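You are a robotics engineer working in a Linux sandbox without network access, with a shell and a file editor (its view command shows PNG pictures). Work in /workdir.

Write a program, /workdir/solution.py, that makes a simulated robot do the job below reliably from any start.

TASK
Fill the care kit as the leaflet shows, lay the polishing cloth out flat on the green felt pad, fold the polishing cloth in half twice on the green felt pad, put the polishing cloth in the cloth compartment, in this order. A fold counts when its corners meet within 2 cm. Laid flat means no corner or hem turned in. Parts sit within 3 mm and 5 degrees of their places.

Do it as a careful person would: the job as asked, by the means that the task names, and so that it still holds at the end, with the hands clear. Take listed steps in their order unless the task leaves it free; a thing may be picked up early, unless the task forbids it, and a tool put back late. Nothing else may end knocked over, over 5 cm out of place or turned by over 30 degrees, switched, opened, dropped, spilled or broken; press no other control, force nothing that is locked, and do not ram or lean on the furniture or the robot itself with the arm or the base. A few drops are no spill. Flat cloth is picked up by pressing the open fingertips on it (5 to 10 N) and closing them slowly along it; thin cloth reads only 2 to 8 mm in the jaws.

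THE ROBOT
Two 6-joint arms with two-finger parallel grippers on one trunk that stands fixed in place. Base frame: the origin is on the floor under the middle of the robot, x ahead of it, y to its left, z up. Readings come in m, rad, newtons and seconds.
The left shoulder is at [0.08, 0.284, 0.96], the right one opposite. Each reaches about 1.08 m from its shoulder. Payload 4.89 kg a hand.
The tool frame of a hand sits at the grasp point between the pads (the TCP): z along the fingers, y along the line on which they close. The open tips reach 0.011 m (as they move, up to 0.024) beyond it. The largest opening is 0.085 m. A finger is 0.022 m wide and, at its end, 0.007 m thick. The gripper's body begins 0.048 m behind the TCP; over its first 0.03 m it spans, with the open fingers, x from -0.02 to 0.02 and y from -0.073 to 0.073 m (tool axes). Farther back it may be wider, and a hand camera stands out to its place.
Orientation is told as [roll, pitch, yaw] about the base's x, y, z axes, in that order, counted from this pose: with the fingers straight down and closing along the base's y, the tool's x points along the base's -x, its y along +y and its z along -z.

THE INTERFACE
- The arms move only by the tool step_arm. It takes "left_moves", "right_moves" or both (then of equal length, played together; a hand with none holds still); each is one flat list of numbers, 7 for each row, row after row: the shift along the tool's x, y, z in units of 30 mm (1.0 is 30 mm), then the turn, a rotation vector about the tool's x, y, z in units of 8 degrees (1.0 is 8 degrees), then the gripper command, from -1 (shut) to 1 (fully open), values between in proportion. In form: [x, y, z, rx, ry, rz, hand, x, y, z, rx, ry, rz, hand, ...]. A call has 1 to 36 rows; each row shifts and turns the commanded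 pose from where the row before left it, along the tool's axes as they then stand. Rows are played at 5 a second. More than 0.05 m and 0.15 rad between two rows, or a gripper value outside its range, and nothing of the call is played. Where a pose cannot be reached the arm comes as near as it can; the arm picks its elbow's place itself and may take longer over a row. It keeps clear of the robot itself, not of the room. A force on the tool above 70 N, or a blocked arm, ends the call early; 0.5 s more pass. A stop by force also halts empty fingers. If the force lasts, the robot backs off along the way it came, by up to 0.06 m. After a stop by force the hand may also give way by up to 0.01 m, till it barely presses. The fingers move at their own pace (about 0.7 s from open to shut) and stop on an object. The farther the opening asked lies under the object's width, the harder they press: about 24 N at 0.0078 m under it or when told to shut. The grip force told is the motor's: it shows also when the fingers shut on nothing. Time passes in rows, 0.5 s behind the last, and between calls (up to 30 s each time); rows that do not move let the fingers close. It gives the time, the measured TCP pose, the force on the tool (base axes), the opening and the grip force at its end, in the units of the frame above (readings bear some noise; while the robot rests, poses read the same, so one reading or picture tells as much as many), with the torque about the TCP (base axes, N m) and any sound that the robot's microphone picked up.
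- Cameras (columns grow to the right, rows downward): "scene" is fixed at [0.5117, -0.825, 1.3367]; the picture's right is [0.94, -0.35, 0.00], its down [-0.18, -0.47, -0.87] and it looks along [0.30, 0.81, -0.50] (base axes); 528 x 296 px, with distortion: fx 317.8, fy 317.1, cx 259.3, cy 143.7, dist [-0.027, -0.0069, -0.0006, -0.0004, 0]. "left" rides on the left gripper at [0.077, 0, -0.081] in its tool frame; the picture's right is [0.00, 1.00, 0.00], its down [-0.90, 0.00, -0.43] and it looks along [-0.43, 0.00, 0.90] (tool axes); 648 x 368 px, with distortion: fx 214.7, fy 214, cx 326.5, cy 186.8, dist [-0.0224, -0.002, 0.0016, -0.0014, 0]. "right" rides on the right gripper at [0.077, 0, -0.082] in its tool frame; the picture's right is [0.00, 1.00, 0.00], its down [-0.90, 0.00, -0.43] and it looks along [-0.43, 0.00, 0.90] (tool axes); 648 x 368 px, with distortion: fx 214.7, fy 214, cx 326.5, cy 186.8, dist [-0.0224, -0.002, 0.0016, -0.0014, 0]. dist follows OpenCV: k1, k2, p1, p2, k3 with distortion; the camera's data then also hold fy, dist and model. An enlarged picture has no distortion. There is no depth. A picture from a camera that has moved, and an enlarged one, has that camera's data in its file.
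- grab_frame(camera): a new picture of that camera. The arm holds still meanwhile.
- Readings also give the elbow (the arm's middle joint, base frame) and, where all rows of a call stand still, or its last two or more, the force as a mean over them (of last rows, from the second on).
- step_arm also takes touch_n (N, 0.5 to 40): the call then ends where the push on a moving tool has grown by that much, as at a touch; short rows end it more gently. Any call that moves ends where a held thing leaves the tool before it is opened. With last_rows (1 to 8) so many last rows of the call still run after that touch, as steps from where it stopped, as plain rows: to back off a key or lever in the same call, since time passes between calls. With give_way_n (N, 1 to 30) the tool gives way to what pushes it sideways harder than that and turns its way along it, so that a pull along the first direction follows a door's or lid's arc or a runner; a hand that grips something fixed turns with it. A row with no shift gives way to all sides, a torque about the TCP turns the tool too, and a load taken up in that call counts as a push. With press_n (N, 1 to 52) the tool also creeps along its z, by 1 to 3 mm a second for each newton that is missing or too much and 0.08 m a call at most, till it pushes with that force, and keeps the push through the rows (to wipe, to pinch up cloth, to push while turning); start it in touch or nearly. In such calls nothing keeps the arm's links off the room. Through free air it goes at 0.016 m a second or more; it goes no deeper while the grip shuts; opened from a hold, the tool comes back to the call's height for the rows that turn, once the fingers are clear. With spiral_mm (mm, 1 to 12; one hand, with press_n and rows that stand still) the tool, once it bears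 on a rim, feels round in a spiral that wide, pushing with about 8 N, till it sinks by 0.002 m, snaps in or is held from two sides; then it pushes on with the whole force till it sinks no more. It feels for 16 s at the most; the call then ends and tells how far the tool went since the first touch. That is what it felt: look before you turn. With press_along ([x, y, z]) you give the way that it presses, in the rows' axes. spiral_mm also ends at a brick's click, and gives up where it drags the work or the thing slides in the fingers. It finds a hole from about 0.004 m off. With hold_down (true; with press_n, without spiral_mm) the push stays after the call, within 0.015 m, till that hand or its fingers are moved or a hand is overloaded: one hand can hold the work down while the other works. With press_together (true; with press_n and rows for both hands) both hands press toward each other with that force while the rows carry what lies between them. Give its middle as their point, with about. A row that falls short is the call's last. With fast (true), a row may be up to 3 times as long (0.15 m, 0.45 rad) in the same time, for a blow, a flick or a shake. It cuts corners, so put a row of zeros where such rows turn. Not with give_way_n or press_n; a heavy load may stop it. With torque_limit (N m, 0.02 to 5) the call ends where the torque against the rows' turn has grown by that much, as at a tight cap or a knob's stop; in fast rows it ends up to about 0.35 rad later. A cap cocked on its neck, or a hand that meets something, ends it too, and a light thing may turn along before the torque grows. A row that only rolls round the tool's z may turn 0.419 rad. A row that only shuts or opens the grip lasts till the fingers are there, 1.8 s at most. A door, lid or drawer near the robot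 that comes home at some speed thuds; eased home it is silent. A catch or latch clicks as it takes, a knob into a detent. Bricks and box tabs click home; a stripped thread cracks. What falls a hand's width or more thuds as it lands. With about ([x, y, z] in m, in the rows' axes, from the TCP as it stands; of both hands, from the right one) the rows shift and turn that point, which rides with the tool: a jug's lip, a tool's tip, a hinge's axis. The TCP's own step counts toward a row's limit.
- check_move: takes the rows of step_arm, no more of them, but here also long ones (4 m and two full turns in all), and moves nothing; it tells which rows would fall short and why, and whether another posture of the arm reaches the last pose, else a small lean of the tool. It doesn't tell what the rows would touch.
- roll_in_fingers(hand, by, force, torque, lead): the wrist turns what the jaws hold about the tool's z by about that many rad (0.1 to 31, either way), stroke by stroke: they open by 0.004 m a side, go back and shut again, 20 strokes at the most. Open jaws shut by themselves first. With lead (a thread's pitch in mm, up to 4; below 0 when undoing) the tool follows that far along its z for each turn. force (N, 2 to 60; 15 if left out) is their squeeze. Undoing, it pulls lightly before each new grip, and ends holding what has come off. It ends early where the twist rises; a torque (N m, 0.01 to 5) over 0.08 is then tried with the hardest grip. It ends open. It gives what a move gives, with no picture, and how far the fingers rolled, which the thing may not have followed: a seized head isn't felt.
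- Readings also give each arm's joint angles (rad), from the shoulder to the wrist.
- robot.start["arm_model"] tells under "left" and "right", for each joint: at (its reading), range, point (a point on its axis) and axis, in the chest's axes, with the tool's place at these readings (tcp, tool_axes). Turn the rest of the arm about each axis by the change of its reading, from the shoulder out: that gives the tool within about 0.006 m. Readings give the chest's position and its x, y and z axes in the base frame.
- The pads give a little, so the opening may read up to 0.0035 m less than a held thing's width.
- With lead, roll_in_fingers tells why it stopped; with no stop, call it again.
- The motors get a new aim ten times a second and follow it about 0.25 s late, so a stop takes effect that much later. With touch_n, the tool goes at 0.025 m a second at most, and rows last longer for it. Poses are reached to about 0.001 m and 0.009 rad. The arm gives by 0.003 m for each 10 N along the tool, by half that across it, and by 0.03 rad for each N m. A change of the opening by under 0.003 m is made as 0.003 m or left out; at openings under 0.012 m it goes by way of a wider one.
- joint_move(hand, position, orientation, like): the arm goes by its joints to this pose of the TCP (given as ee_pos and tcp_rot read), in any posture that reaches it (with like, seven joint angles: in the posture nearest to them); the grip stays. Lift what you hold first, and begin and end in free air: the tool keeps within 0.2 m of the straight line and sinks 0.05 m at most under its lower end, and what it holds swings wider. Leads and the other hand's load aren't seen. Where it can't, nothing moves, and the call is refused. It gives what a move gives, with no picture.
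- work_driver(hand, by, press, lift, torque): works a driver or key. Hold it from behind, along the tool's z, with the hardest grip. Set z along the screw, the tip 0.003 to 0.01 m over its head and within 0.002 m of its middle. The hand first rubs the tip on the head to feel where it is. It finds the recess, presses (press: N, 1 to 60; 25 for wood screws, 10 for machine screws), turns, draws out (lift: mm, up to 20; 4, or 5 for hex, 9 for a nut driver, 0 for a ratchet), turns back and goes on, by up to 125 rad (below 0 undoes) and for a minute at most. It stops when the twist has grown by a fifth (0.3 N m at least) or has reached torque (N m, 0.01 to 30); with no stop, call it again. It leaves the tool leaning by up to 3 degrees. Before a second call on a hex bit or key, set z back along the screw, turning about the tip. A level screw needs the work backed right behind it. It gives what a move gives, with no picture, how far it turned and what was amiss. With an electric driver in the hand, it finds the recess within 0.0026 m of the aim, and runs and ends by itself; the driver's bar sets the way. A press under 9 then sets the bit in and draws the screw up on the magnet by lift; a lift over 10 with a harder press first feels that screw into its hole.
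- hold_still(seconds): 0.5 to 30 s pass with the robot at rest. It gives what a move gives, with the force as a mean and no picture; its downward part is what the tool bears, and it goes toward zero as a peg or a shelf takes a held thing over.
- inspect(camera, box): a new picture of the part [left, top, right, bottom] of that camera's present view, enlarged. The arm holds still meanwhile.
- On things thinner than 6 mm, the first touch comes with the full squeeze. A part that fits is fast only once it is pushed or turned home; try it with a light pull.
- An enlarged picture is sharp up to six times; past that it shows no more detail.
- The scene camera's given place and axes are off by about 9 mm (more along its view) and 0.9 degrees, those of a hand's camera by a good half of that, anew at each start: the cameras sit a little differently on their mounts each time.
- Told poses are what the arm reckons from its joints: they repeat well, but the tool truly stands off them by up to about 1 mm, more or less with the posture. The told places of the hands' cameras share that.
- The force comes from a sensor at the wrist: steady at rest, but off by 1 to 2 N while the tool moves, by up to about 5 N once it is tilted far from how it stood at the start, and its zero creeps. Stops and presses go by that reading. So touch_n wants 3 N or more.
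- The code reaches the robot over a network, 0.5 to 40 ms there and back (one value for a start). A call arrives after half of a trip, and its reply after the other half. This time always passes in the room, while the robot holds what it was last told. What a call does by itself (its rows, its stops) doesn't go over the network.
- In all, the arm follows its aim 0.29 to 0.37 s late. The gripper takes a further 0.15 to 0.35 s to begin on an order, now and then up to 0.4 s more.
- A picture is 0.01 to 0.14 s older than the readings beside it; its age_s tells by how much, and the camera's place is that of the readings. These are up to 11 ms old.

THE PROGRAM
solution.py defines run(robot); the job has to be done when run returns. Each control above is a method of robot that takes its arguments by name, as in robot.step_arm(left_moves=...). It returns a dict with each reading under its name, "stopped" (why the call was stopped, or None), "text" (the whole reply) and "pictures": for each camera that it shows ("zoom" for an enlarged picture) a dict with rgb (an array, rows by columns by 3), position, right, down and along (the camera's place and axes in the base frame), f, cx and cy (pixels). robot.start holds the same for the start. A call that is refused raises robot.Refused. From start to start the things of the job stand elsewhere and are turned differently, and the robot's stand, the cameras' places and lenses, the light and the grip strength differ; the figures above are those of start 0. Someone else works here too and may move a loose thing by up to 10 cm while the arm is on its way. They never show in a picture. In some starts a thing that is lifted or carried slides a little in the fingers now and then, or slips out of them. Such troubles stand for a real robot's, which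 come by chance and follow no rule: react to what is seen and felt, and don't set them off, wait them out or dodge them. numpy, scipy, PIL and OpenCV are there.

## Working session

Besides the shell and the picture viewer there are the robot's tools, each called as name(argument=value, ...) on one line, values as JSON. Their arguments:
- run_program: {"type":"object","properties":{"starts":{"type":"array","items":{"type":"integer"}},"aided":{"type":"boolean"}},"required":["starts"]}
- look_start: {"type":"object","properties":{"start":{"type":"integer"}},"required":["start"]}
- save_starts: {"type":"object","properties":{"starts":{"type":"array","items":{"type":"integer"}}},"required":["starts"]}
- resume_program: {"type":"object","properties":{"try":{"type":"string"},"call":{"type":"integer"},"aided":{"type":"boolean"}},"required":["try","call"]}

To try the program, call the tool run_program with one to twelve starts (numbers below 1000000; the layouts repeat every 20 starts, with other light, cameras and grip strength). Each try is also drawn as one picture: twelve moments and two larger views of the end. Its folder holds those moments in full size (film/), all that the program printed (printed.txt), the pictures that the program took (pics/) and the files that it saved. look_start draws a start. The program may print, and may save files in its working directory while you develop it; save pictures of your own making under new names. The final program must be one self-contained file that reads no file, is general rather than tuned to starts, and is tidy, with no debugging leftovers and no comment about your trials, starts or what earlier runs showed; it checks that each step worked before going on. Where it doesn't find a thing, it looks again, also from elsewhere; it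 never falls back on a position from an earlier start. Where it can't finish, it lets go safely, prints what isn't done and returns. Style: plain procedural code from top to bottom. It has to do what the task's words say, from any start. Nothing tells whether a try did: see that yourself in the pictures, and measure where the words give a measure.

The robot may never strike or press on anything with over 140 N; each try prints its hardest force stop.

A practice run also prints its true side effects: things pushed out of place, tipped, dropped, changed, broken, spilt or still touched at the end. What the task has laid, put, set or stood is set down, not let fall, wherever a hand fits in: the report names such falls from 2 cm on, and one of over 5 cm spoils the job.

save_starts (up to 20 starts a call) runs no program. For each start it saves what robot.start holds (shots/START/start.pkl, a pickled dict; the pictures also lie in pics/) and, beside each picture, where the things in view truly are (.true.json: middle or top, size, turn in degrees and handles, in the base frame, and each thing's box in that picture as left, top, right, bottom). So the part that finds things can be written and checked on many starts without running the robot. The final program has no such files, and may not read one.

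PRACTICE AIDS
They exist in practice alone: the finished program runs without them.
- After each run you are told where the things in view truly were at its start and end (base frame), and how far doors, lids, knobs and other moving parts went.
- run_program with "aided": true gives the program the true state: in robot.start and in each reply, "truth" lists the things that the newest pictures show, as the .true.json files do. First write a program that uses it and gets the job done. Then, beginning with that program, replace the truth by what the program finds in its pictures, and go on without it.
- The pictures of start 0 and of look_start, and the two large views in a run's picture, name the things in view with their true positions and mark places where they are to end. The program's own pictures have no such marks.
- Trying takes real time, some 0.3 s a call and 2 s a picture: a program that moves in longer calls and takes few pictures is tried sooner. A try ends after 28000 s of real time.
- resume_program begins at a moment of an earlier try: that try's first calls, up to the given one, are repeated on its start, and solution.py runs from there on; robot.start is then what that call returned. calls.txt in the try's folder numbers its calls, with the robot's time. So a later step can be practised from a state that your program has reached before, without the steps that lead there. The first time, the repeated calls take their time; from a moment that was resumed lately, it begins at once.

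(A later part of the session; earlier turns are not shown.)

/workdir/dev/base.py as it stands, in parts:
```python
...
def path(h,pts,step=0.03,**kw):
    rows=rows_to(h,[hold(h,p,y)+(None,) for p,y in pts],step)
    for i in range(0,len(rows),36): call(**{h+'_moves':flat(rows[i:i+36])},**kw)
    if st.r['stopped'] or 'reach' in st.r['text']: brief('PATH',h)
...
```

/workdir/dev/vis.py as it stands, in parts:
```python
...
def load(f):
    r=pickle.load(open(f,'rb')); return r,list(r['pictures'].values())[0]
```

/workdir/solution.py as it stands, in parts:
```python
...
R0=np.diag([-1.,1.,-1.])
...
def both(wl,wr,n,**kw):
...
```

View /workdir/v/a.png

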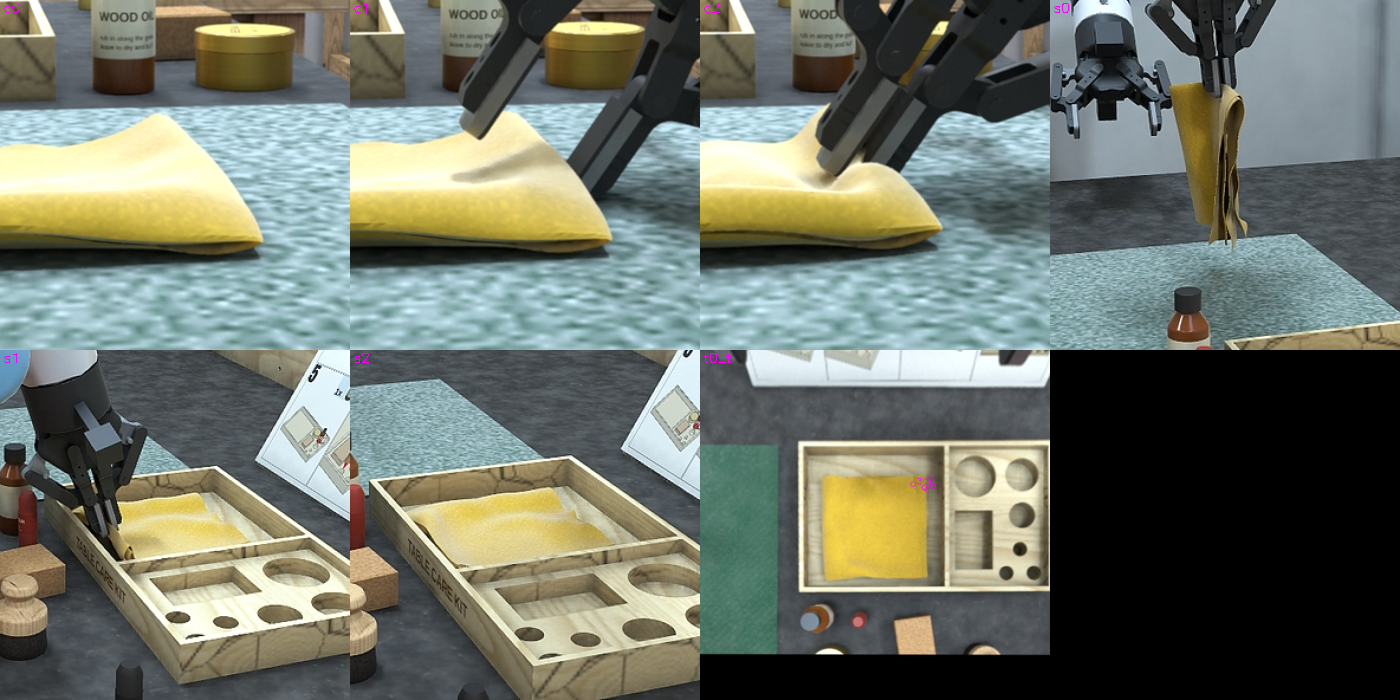

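```bash
cd /workdir
python - <<'E'
import pickle,cv2,numpy as np,sys
sys.path.insert(0,'dev'); from vis import *
ims=[]
for s in (0,3):
  for n in ('all','tray0','leaf0'):
    r,p=load(f'runs/004_start{s}/{n}.pkl'); print(s,n,p['rgb'].shape,np.round(p['position'],3),np.round(p['along'],2),p['f'],[k for k in p])
    ims.append(cv2.resize(p['rgb'][::-1,::-1,::-1],(648,368)))
cv2.imwrite('v/a.png',np.vstack([np.hstack([ims[i],ims[i+3]]) for i in range(3)]))
E
ls runs/004_start0; ls dev
```

```text
0 all (368, 648, 3) [ 0.697 -0.248  1.066] [ 0.2  -0.   -0.98] 214.7 ['position', 'right', 'down', 'along', 'f', 'cx', 'cy', 'fy', 'dist', 'model', 'age_s', 'rgb']
0 tray0 (372, 648, 3) [ 0.804 -0.27   0.969] [ 0.33  0.   -0.94] 339.2 ['position', 'right', 'down', 'along', 'f', 'cx', 'cy', 'age_s', 'rgb']
0 leaf0 (372, 648, 3) [ 0.746 -0.27   1.034] [ 0.81  0.   -0.59] 606.4 ['position', 'right', 'down', 'along', 'f', 'cx', 'cy', 'age_s', 'rgb']
3 all (368, 648, 3) [ 0.648 -0.3    1.067] [ 0.2  -0.   -0.98] 214.7 ['position', 'right', 'down', 'along', 'f', 'cx', 'cy', 'fy', 'dist', 'model', 'age_s', 'rgb']
3 tray0 (372, 648, 3) [ 0.755 -0.321  0.968] [ 0.33  0.   -0.94] 339.2 ['position', 'right', 'down', 'along', 'f', 'cx', 'cy', 'age_s', 'rgb']
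3 leaf0 (372, 648, 3) [ 0.696 -0.32   1.035] [ 0.81 -0.   -0.59] 606.4 ['position', 'right', 'down', 'along', 'f', 'cx', 'cy', 'age_s', 'rgb']
all.pkl
all2.pkl
calls.txt
cl0.pkl
cl1.pkl
film
film.png
leaf0.pkl
leaf1.pkl
pics
printed.txt
solution.py
tray0.pkl
tray1.pkl
tray2.pkl
base.py
e1.py
e10.py
e11.py
e12.py
e13.py
e14.py
e15.py
e16.py
e17.py
e18.py
e19.py
e2.py
e20.py
e21.py
e22.py
e23.py
e3.py
e4.py
e5.py
e6.py
e7.py
e8.py
e9.py
kin.py
m1.py
m4.py
mm.py
vis.py
```

View /workdir/v/a.png

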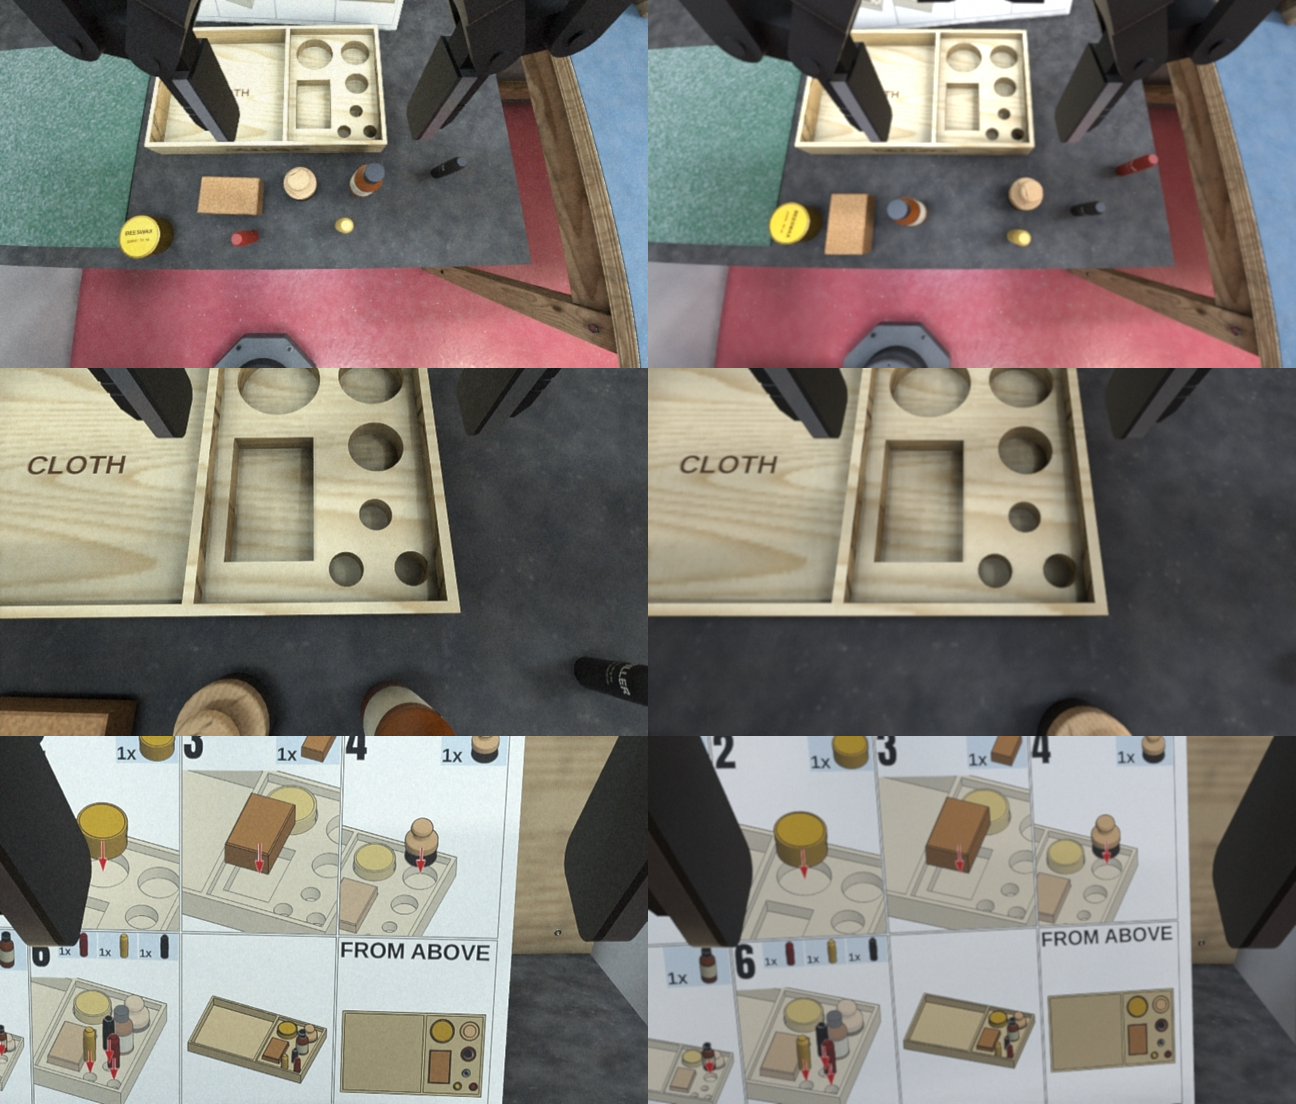

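```bash
cd /workdir && python - <<'E'
import pickle,numpy as np,sys,cv2
np.set_printoptions(precision=3,suppress=True,linewidth=200)
for s in range(20):
    r=pickle.load(open(f'shots/{s}/start.pkl','rb'))
    print(s,r['left_ee_pos'],r['left_tcp_rot'],r['right_ee_pos'],r['right_tcp_rot'],r.get('chest position'),r['pictures']['right']['f'],r['pictures']['right']['cx'])
print([k for k in r]); print(r['arm_model']['right'])
sys.path.insert(0,'dev'); from vis import *
ims=[]
for s in range(0,20):
    r=pickle.load(open(f'shots/{s}/start.pkl','rb')); ims.append(cv2.resize(r['pictures']['left']['rgb'][::-1,::-1,::-1],(324,184),interpolation=cv2.INTER_AREA))
cv2.imwrite('v/a.png',np.vstack([np.hstack(ims[i:i+4]) for i in range(0,20,4)]))
E
cat runs/004_start0/solution.py | tail -n 25
```

```text
0 [0.6145, 0.3667, 1.0773] [-0.002, 0.0, -0.002] [0.5334, -0.1716, 0.9943] [0.0, 0.0, 0.0] [-0.0001, -0.0, 0.9599] 214.7 326.5
1 [0.627, 0.383, 1.0227] [0.0, 0.0, 0.0] [0.5501, -0.1067, 1.0739] [0.002, -0.002, -0.002] [-0.0, 0.0, 0.9601] 214.7 326.5
2 [0.5726, 0.3394, 0.9835] [0.0, 0.0, -0.002] [0.5138, -0.2232, 1.0892] [0.0, 0.0, 0.0] [-0.0, 0.0, 0.9599] 214.7 326.5
3 [0.6556, 0.2982, 0.9979] [0.0, 0.0, -0.001] [0.6601, -0.3201, 1.0862] [0.0, 0.002, 0.0] [0.0001, -0.0001, 0.9601] 214.7 326.5
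4 [0.5401, 0.1495, 1.0465] [-0.002, -0.002, 0.0] [0.5967, -0.2988, 0.9993] [0.0, 0.0, 0.0] [0.0001, -0.0001, 0.9599] 214.7 326.5
5 [0.5267, 0.1925, 1.0724] [0.0, 0.0, 0.0] [0.5773, -0.3126, 1.0908] [0.0, -0.002, -0.002] [-0.0002, 0.0, 0.9601] 214.7 326.5
6 [0.6008, 0.2907, 1.0663] [0.002, 0.0, -0.001] [0.6039, -0.2042, 1.0546] [0.0, 0.0, 0.0] [-0.0001, 0.0001, 0.9601] 214.7 326.5
7 [0.5585, 0.276, 1.0595] [0.0, -0.002, -0.002] [0.6718, -0.2848, 0.9997] [0.0, 0.0, 0.0] [0.0001, 0.0001, 0.96] 214.7 326.5
8 [0.5334, 0.1722, 1.0103] [0.0, 0.002, 0.0] [0.527, -0.271, 1.074] [0.0, 0.002, 0.0] [-0.0, 0.0002, 0.96] 214.7 326.5
9 [0.5467, 0.1238, 0.9994] [0.0, 0.0, 0.0] [0.6029, -0.296, 0.9834] [-0.002, -0.001, 0.002] [-0.0002, -0.0001, 0.9601] 214.7 326.5
10 [0.5361, 0.1631, 1.0361] [0.0, 0.0, -0.002] [0.6813, -0.2776, 1.0252] [0.0, 0.0, -0.002] [0.0, -0.0, 0.9598] 214.7 326.5
11 [0.5734, 0.3112, 1.0167] [0.0, 0.0, 0.0] [0.5572, -0.2225, 1.054] [0.0, -0.002, 0.0] [-0.0, -0.0001, 0.9599] 214.7 326.5
12 [0.5776, 0.2365, 0.9826] [-0.002, 0.0, 0.0] [0.5955, -0.2539, 0.984] [0.0, 0.0, 0.0] [-0.0, -0.0001, 0.96] 214.7 326.5
13 [0.6107, 0.1831, 1.0839] [0.0, 0.002, 0.0] [0.6211, -0.3522, 1.0303] [0.0, 0.0, 0.0] [-0.0001, 0.0001, 0.9598] 214.7 326.5
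14 [0.5499, 0.2744, 0.9876] [0.0, 0.0, 0.0] [0.6499, -0.3046, 1.0881] [0.0, 0.0, -0.002] [0.0001, -0.0001, 0.9602] 214.7 326.5
15 [0.6498, 0.2331, 1.0279] [0.0, 0.0, -0.002] [0.5968, -0.3455, 0.9853] [0.0, 0.0, -0.002] [0.0, -0.0001, 0.9598] 214.7 326.5
16 [0.6723, 0.2903, 1.0639] [0.0, -0.002, -0.002] [0.6619, -0.2497, 1.0786] [0.0, 0.0, -0.001] [0.0001, -0.0001, 0.9601] 214.7 326.5
17 [0.6358, 0.296, 1.0068] [0.0, -0.002, 0.0] [0.612, -0.3598, 1.0476] [-0.004, 0.0, 0.0] [-0.0001, 0.0001, 0.9601] 214.7 326.5
18 [0.5315, 0.1764, 0.9851] [0.0, 0.0, -0.004] [0.6298, -0.3889, 1.0597] [-0.002, -0.002, -0.002] [0.0001, 0.0, 0.9599] 214.7 326.5
19 [0.6654, 0.3344, 1.0167] [0.0, 0.0, -0.002] [0.6165, -0.3248, 1.079] [0.0, -0.002, 0.0] [-0.0, -0.0001, 0.96] 214.7 326.5
['stopped', 'text', 't', 'left_ee_pos', 'left_tcp_rot', 'left_wrist_force', 'left_wrist_torque', 'left_width', 'left_finger_force', 'left_joint angles', 'left_elbow', 'right_ee_pos', 'right_tcp_rot', 'right_wrist_force', 'right_wrist_torque', 'right_width', 'right_finger_force', 'right_joint angles', 'right_elbow', 'chest position', 'chest axes', 'pictures', 'arm_model']
{'at': [-0.07016, 0.14382, 0.0, 1.5797, 1.72456, 1.57027, -0.06999], 'range': [[-2.96706, 2.96706], [-1.65806, 1.95477], [0.0, 0.0], [0.03491, 2.86234], [-1.15192, 4.76475], [-2.96706, 2.96706], [-3.05433, 3.05433]], 'point': [[0.06, -0.42, 0.0], [0.0697, -0.2823, 0.0], [0.0697, -0.2823, 0.0], [0.1213, -0.4173, 0.4206], [0.5077, -0.4445, 0.361], [0.5166, -0.3178, 0.361], [0.6165, -0.3247, 0.2611]], 'axis': [[0.0, 0.0, 1.0], [0.0701, 0.9975, 0.0], [0.0, 0.0, 0.0], [0.0701, 0.9975, 0.0], [-0.0701, -0.9975, 0.0], [-0.9975, 0.0701, -0.001], [0.001, 0.0004, -1.0]], 'slides': [False, False, False, False, False, False, False], 'tcp': [0.6166, -0.3247, 0.119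], 'tool_axes': [[-1.0, 0.0003, -0.001], [0.0002, 1.0, 0.0004], [0.001, 0.0004, -1.0]]}
def run(robot):
    init(robot)
    T=truth()
    c=np.array(T['cloth compartment']['top'])
    def shot(name,h,box=None):
        r=robot.inspect(camera=h,box=box) if box else robot.grab_frame(camera=h)
        r['state']=st.r; keep(name,r)
    r=go('right',[c[0]-0.06,c[1]-0.17,1.0],ori(0,-0.5,0))
    shot('leaf0','right',[226,170,426,300])
    r=go('right',[c[0]+0.03,c[1]-0.19,0.92],ori(0,-0.9,0))
    shot('leaf1','right',[226,100,426,240])
    r=go('right',[c[0]-0.16,c[1]-0.15,0.97],ori(0,0.25,0))
    shot('all','right')
    shot('all2','right',[120,40,530,290])
    r=go('right',[c[0]-0.04,c[1]-0.17,0.88],ori(0,0.1,0))
    shot('tray0','right',[200,40,450,270])
    r=go('right',[c[0]-0.02,c[1]-0.2,0.88],ori(0,0.,-1.3))
    shot('tray1','right',[200,40,450,270])
    r=go('right',[c[0]-0.02,c[1]-0.15,0.88],ori(0,0.,1.3))
    shot('tray2','right',[200,40,450,270])
    r=go('left',[0.75,0.35,1.0],ori(0,0.2,0))
    shot('cl0','left')
    cl=truth(robot.grab_frame(camera='left'))['polishing cloth']['centre']
    r=go('left',[min(cl[0],0.88),cl[1],0.9],ori(0,0.1,0))
    shot('cl1','left',[176,50,476,290])
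```

View /workdir/v/a.png

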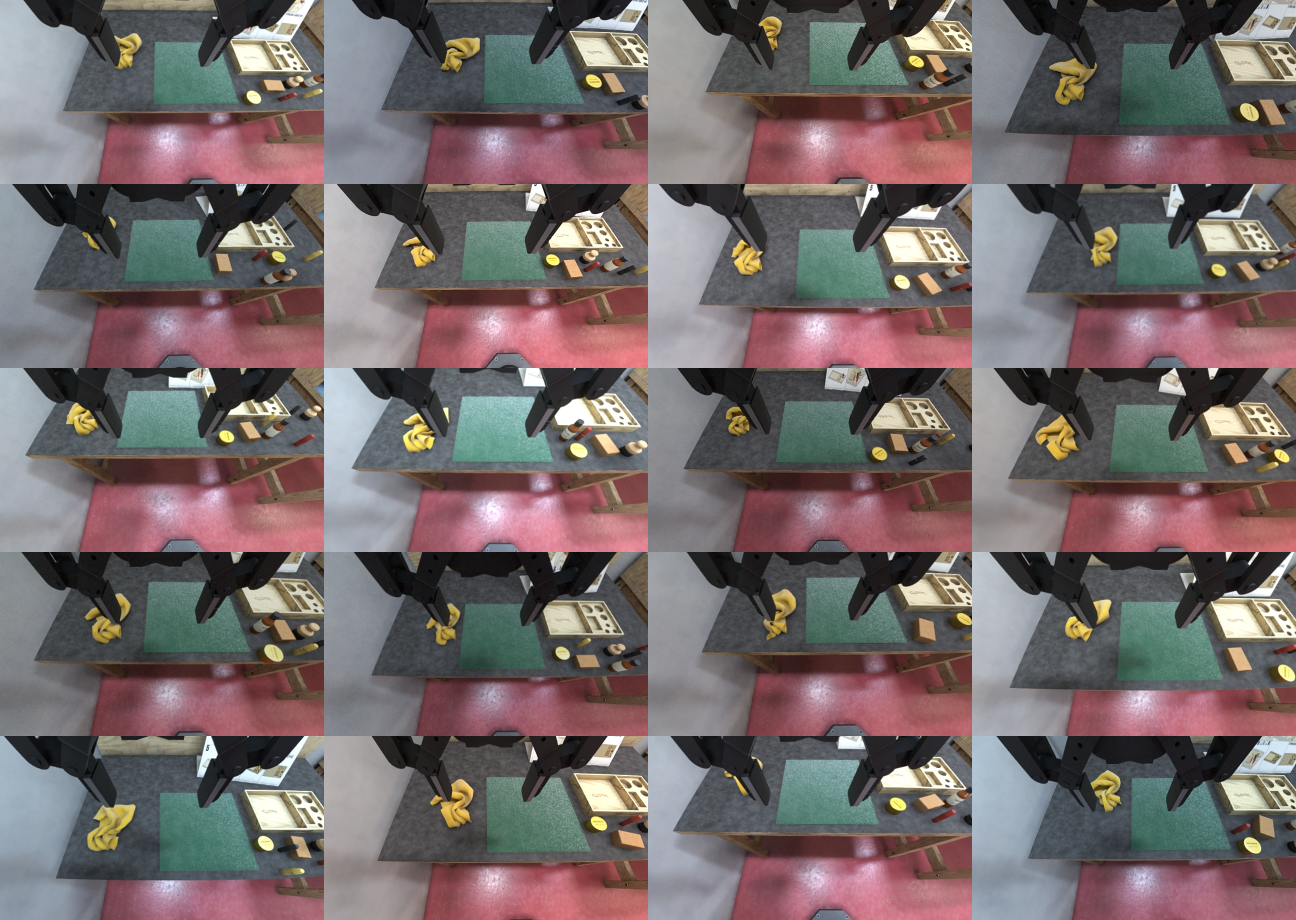

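```bash
mkdir -p /workdir/src && cd /workdir && cat > src/00_head.py <<'E'
"""Fill the care kit, lay the polishing cloth flat, fold it twice and put it in its compartment."""
import cv2
import numpy as np
from scipy import ndimage
from scipy.optimize import least_squares
from scipy.spatial.transform import Rotation

HANDS = ("left", "right")
UP = np.array([0.0, 0.0, 1.0])
QUARTER = np.pi / 2

# What the robot knows at the moment: last readings, grip commands, camera corrections, things found.
S = {}


def vec(*values):
    return np.array(values, float)


def unit(v):
    return v / (np.linalg.norm(v) + 1e-12)


def heading(angle):
    return vec(np.cos(angle), np.sin(angle), 0)


def bearing(v):
    return float(np.arctan2(v[1], v[0]))


def wrap(angle, period=2 * np.pi):
    return (angle + period / 2) % period - period / 2


def turn(angle):
    return Rotation.from_rotvec([0, 0, angle]).as_matrix()


def at_height(p, z):
    return vec(p[0], p[1], z)


def apart(a, b):
    return float(np.hypot(a[0] - b[0], a[1] - b[1]))


E
cat > src/10_motion.py <<'E'
# ---------------------------------------------------------------- moving the arms
#
# A pose is [x, y, z, yaw, lean x, lean y]: the place of the shut fingertips, the turn of the hand
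# about its fingers, and the way in which the fingers are tipped from straight down (rad).

FINGERS_DOWN = np.diag([-1.0, 1.0, -1.0])
TIP = 0.023
WIDEST = 0.085
LONGEST_STRETCH = 0.80


def pose(tip, yaw=0.0, lean=(0.0, 0.0)):
    return vec(tip[0], tip[1], tip[2], yaw, lean[0], lean[1])


def shifted(q, by):
    return q + np.r_[by, 0, 0, 0]


def tool_axes(q):
    return Rotation.from_rotvec([q[5], -q[4], 0]).as_matrix() @ turn(q[3]) @ FINGERS_DOWN


def tip_shortfall(width):
    """How far open fingertips stay behind the place of shut ones."""
    return 0.013 * (width / WIDEST) ** 2.7


def here(hand):
    axes = Rotation.from_euler("xyz", S["now"][hand + "_tcp_rot"]).as_matrix() @ FINGERS_DOWN
    tip = vec(*S["now"][hand + "_ee_pos"]) + TIP * axes[:, 2]
    lean = unit(axes[:2, 2]) * np.arccos(np.clip(-axes[2, 2], -1, 1))
    yaw = bearing((tool_axes(pose(tip, 0, lean)) @ FINGERS_DOWN).T @ -axes[:, 0])
    outward = arm_plane(hand, tip - 0.265 * axes[:, 2])
    return pose(tip, outward + wrap(yaw - outward), lean)


def opening(hand):
    return S["now"][hand + "_width"]


def arm_plane(hand, wrist):
    """Bearing of the plane in which the arm bends when its wrist is at this point."""
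    out = wrist - S["base"][hand]
    side = 0.134 if hand == "left" else -0.134
    return bearing(out) + np.arcsin(np.clip(side / np.hypot(out[0], out[1]), -1, 1))


def stretch(hand, q):
    """Distance that upper arm and forearm have to span for a pose."""
    along = tool_axes(q)[:, 2]
    wrist = q[:3] - 0.265 * along
    across = heading(arm_plane(hand, wrist) + QUARTER)
    span = wrist - 0.1 * unit(np.cross(along, across)) - S["base"][hand]
    return np.linalg.norm(span - across * (span @ across))


def reachable(hand, tip, yaw=0.0, lean=(0.0, 0.0)):
    """The pose, with the fingers tipped outward no more than the arm's reach demands."""
    outward = unit((tip - S["base"][hand])[:2])
    for extra in np.arange(0, 1.0, 0.02):
        q = pose(tip, yaw, np.add(lean, extra * outward))
        if stretch(hand, q) < LONGEST_STRETCH:
            break
    return q


def rows_between(a, b, count, width):
    rows = []
    points = [a + (b - a) * k / count for k in range(count + 1)]
    for p, q in zip(points, points[1:]):
        was, will = tool_axes(p), tool_axes(q)
        shift = was.T @ (q[:3] - TIP * will[:, 2] - p[:3] + TIP * was[:, 2])
        spin = Rotation.from_matrix(was.T @ will).as_rotvec()
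        grip = np.clip(2 * width / WIDEST - 1, -1, 1)
        rows.append([float(v) for v in (*shift / 0.03, *spin / np.radians(8), grip)])
    return rows


def follow(ways, step=0.04, widths=None, **options):
    """Play poses for one hand or, in step, for both. Returns whether the last ones were reached."""
    rows = {hand: [] for hand in ways}
    last = {hand: here(hand) for hand in ways}
    for k in range(len(next(iter(ways.values())))):
        count = 1
        for hand, way in ways.items():
            change = way[k] - last[hand]
            turning = abs(change[3]) + np.linalg.norm(change[4:])
            count = max(count, np.ceil(np.linalg.norm(change[:3]) / step), np.ceil(turning / 0.14))
        for hand, way in ways.items():
            if widths is not None:
                S["grip"][hand] = widths[k]
            rows[hand] += rows_between(last[hand], way[k], int(count), S["grip"][hand])
            last[hand] = way[k]
    for first in range(0, len(next(iter(rows.values()))), 36):
        moves = {hand + "_moves": sum(rows[hand][first:first + 36], []) for hand in ways}
        S["now"] = S["robot"].step_arm(**moves, **options)
        if S["now"]["stopped"] or "reach" in S["now"]["text"] or "would meet" in S["now"]["text"]:
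            break
    return not S["now"]["stopped"] and all(
        np.linalg.norm(here(hand)[:3] - last[hand][:3]) < 0.012 for hand in ways)


def move(hand, *way, step=0.04, width=None, **options):
    if width is not None:
        S["grip"][hand] = width
    return follow({hand: way}, step, **options)


def settle(hand, q):
    """Take out what the arm still lags behind a pose."""
    for _ in range(2):
        error = here(hand) - q
        if np.linalg.norm(error[:3]) > 0.0006 or np.abs(error[3:]).max() > 0.012:
            move(hand, q)


def set_grip(hands, width):
    follow({hand: [here(hand)] * 2 for hand in hands}, widths=[width] * 2)


def touched():
    return "as was asked" in (S["now"]["stopped"] or "")


def begin(robot):
    start = robot.start
    chest = vec(*start["chest position"])
    S.update(robot=robot, now=start, mount={hand: np.zeros(7) for hand in HANDS},
             grip={hand: start[hand + "_width"] for hand in HANDS},
             base={hand: chest + start["arm_model"][hand]["point"][0] for hand in HANDS})


E
cat > dev/dbg.py <<'E'
# ---- dev helpers
import pickle, time
def truth(r=None): return {t['name']:t for t in (r or S['now'])['truth']}
def rec(name,hand,box=None):
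    r=S['robot'].inspect(camera=hand,box=box) if box else S['robot'].grab_frame(camera=hand)
    pic=dict(list(r['pictures'].values())[0]); pic['hand']=hand
    if hand in HANDS: pic['q']=here(hand); pic['width']=opening(hand)
    pic['truth']=r.get('truth'); pickle.dump(pic,open(name+'.pkl','wb')); return pic
def brief(tag,h):
    r=S['now']; print(f"{tag:10s} t={r['t']:.1f} q={np.round(here(h),4).tolist()} F={r[h+'_wrist_force']} w={r[h+'_width']} ff={r[h+'_finger_force']}",(r['stopped'] or '')[:70], [l[:150] for l in r['text'].split('\n') if not l.startswith(('chest','left joints','right joints','left_','right_','t:','stopped'))])
E
cat > dev/d1.py <<'E'
def run(robot):
    begin(robot); t0=time.time(); T=truth(); P=vec(*T['green felt pad']['top'])
    r=rec('r0','right'); T.update({t['name']:t for t in r['truth']})
    C=P+vec(0.067,-0.385,0)
    L=lambda x,y,z,yaw=0,lean=(0,0): reachable('left',P+vec(x,y,z),yaw,lean)
    R=lambda x,y,z,yaw=0,lean=(0,0): reachable('right',C+vec(x,y,z),yaw,lean)
    views=[(L(-0.06,0,0.24),R(-0.17,-0.08,0.22,0,(-0.25,0))),
           (L(-0.04,0.02,0.22,1.4),R(-0.03,-0.10,0.13,1.4)),
           (L(-0.08,0.1,0.12,0,(0.5,0)),R(0.03,-0.12,0.17,0,(0.9,0))),
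           (L(-0.04,0,0.22,-1.7),R(-0.03,-0.13,0.13,-1.4))]
    for k,(a,b) in enumerate(views):
        if not follow({'left':[a],'right':[b]}): brief('bad','left'); brief('bad','right')
        rec(f'L{k}','left'); r=rec(f'R{k}','right'); T.update({t['name']:t for t in r['truth']})
        if k==0: rec('Z0','right',[116,30,536,270])
        if k==2: rec('leaf','right',[206,110,446,250])
    h=vec(*truth(S['robot'].grab_frame(camera='left')).get('polishing cloth',T.get('polishing cloth'))['centre'])
    first=True
    for n in ['wax tin','cork block','wax brush','oil bottle','red wax stick','yellow wax stick','black wax stick']:
        c=T[n]['centre']; q=reachable('right',vec(c[0]+0.06,c[1],0.86))
        if first: follow({'left':[reachable('left',at_height(h,0.88))],'right':[q]}); rec('heap','left',[186,40,466,260])
        else: move('right',q)
        first=False; rec('p_'+n.replace(' ','_'),'right',[226,30,426,190])
    print(time.time()-t0)
E
cat src/00_head.py src/10_motion.py dev/dbg.py dev/d1.py > solution.py
```

```text
(no output)
```

run_program(starts=[20,21], aided=true)

```text
start 20: the program ran to its end; ended at 27 s after 31 calls; force stops 0; side effects: none; picture: runs/032_start20/film.png
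truly, at the start (base frame, m): cork block middle [0.742, -0.123, 0.755], turned 178.0 degrees; wax tin middle [0.687, -0.008, 0.756], turned -85.0 degrees; wax brush middle [0.757, -0.22, 0.77], turned -63.0 degrees; oil bottle middle [0.757, -0.307, 0.786], turned -105.0 degrees; yellow wax stick middle [0.7, -0.277, 0.771], turned -88.0 degrees; red wax stick middle [0.686, -0.15, 0.771], turned 168.0 degrees; black wax stick middle [0.776, -0.425, 0.771], turned 149.0 degrees; polishing cloth middle [0.948, 0.533, 0.757], its own corners [[0.846, 0.575, 0.741], [0.845, 0.498, 0.75], [1.034, 0.529, 0.741], [0.968, 0.628, 0.742]], 30% lying open; green felt pad top [0.845, 0.215, 0.743], turned -90.0 degrees; cloth compartment top [0.912, -0.1, 0.746], turned -90.0 degrees; care kit tray middle [0.912, -0.17, 0.757], turned -90.0 degrees
truly, at the end (base frame, m): cork block middle [0.742, -0.123, 0.755], turned 178.0 degrees; wax tin middle [0.687, -0.008, 0.756], turned -85.0 degrees; wax brush middle [0.757, -0.22, 0.77], turned -63.0 degrees; oil bottle middle [0.757, -0.307, 0.786], turned -105.0 degrees; yellow wax stick middle [0.7, -0.277, 0.771], turned -88.0 degrees; red wax stick middle [0.686, -0.15, 0.771], turned 168.0 degrees; black wax stick middle [0.776, -0.425, 0.771], turned 149.0 degrees; polishing cloth middle [0.948, 0.533, 0.757], its own corners [[0.846, 0.575, 0.741], [0.845, 0.498, 0.75], [1.034, 0.529, 0.741], [0.968, 0.628, 0.742]], 30% lying open; green felt pad top [0.845, 0.215, 0.743], turned -90.0 degrees; cloth compartment top [0.912, -0.1, 0.746], turned -90.0 degrees; care kit tray middle [0.912, -0.17, 0.757], turned -90.0 degrees; leaflet middle [1.145, -0.18, 0.873], turned -94.0 degrees
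32.28204107284546

start 21: the program ran to its end; ended at 29 s after 31 calls; force stops 0; side effects: none; picture: runs/032_start21/film.png
truly, at the start (base frame, m): cork block middle [0.743, -0.076, 0.755], turned -88.0 degrees; wax tin middle [0.747, -0.001, 0.756], turned 93.0 degrees; wax brush middle [0.668, -0.162, 0.77], turned -174.0 degrees; oil bottle middle [0.734, -0.317, 0.786], turned 154.0 degrees; yellow wax stick middle [0.839, -0.391, 0.771], turned 150.0 degrees; red wax stick middle [0.675, -0.275, 0.771], turned -86.0 degrees; black wax stick middle [0.673, -0.094, 0.771], turned -63.0 degrees; polishing cloth middle [0.89, 0.503, 0.758], its own corners [[0.814, 0.563, 0.756], [0.79, 0.495, 0.749], [0.984, 0.458, 0.741], [0.955, 0.592, 0.741]], 27% lying open; green felt pad top [0.845, 0.215, 0.743], turned -90.0 degrees; cloth compartment top [0.912, -0.1, 0.746], turned -90.0 degrees; care kit tray middle [0.912, -0.17, 0.757], turned -90.0 degrees
truly, at the end (base frame, m): cork block middle [0.743, -0.076, 0.755], turned -88.0 degrees; wax tin middle [0.747, -0.001, 0.756], turned 93.0 degrees; wax brush middle [0.668, -0.162, 0.77], turned -174.0 degrees; oil bottle middle [0.734, -0.317, 0.786], turned 154.0 degrees; yellow wax stick middle [0.839, -0.391, 0.771], turned 150.0 degrees; red wax stick middle [0.675, -0.275, 0.771], turned -86.0 degrees; black wax stick middle [0.673, -0.094, 0.771], turned -63.0 degrees; polishing cloth middle [0.89, 0.503, 0.758], its own corners [[0.814, 0.563, 0.756], [0.79, 0.495, 0.749], [0.984, 0.458, 0.741], [0.955, 0.592, 0.741]], 27% lying open; green felt pad top [0.845, 0.215, 0.743], turned -90.0 degrees; cloth compartment top [0.912, -0.1, 0.746], turned -90.0 degrees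; care kit tray middle [0.912, -0.17, 0.757], turned -90.0 degrees
33.870118141174316
```

```bash
cd /workdir && cat > dev/mp.py <<'E'
import cv2,numpy as np,sys,glob,pickle
# usage: mp.py cols width glob...   (pkl pictures, turned upright)
cols=int(sys.argv[1]); W=int(sys.argv[2]); ims=[]
for g in sys.argv[3:]:
    for f in sorted(glob.glob('runs/'+g+'.pkl')):
        im=np.ascontiguousarray(pickle.load(open(f,'rb'))['rgb'][::-1,::-1,::-1]); h,w=im.shape[:2]
        im=cv2.resize(im,(W,int(W*368/648)),interpolation=cv2.INTER_AREA); cv2.putText(im,f[5:-4].replace('_start',' '),(3,12),0,0.4,(255,0,255)); ims.append(im)
while len(ims)%cols: ims.append(ims[0]*0)
cv2.imwrite('v/a.png',np.vstack([np.hstack(ims[i:i+cols]) for i in range(0,len(ims),cols)]))
E
python dev/mp.py 4 350 '032_start20/[LRZlhp]*'
```

```text
(no output)
```

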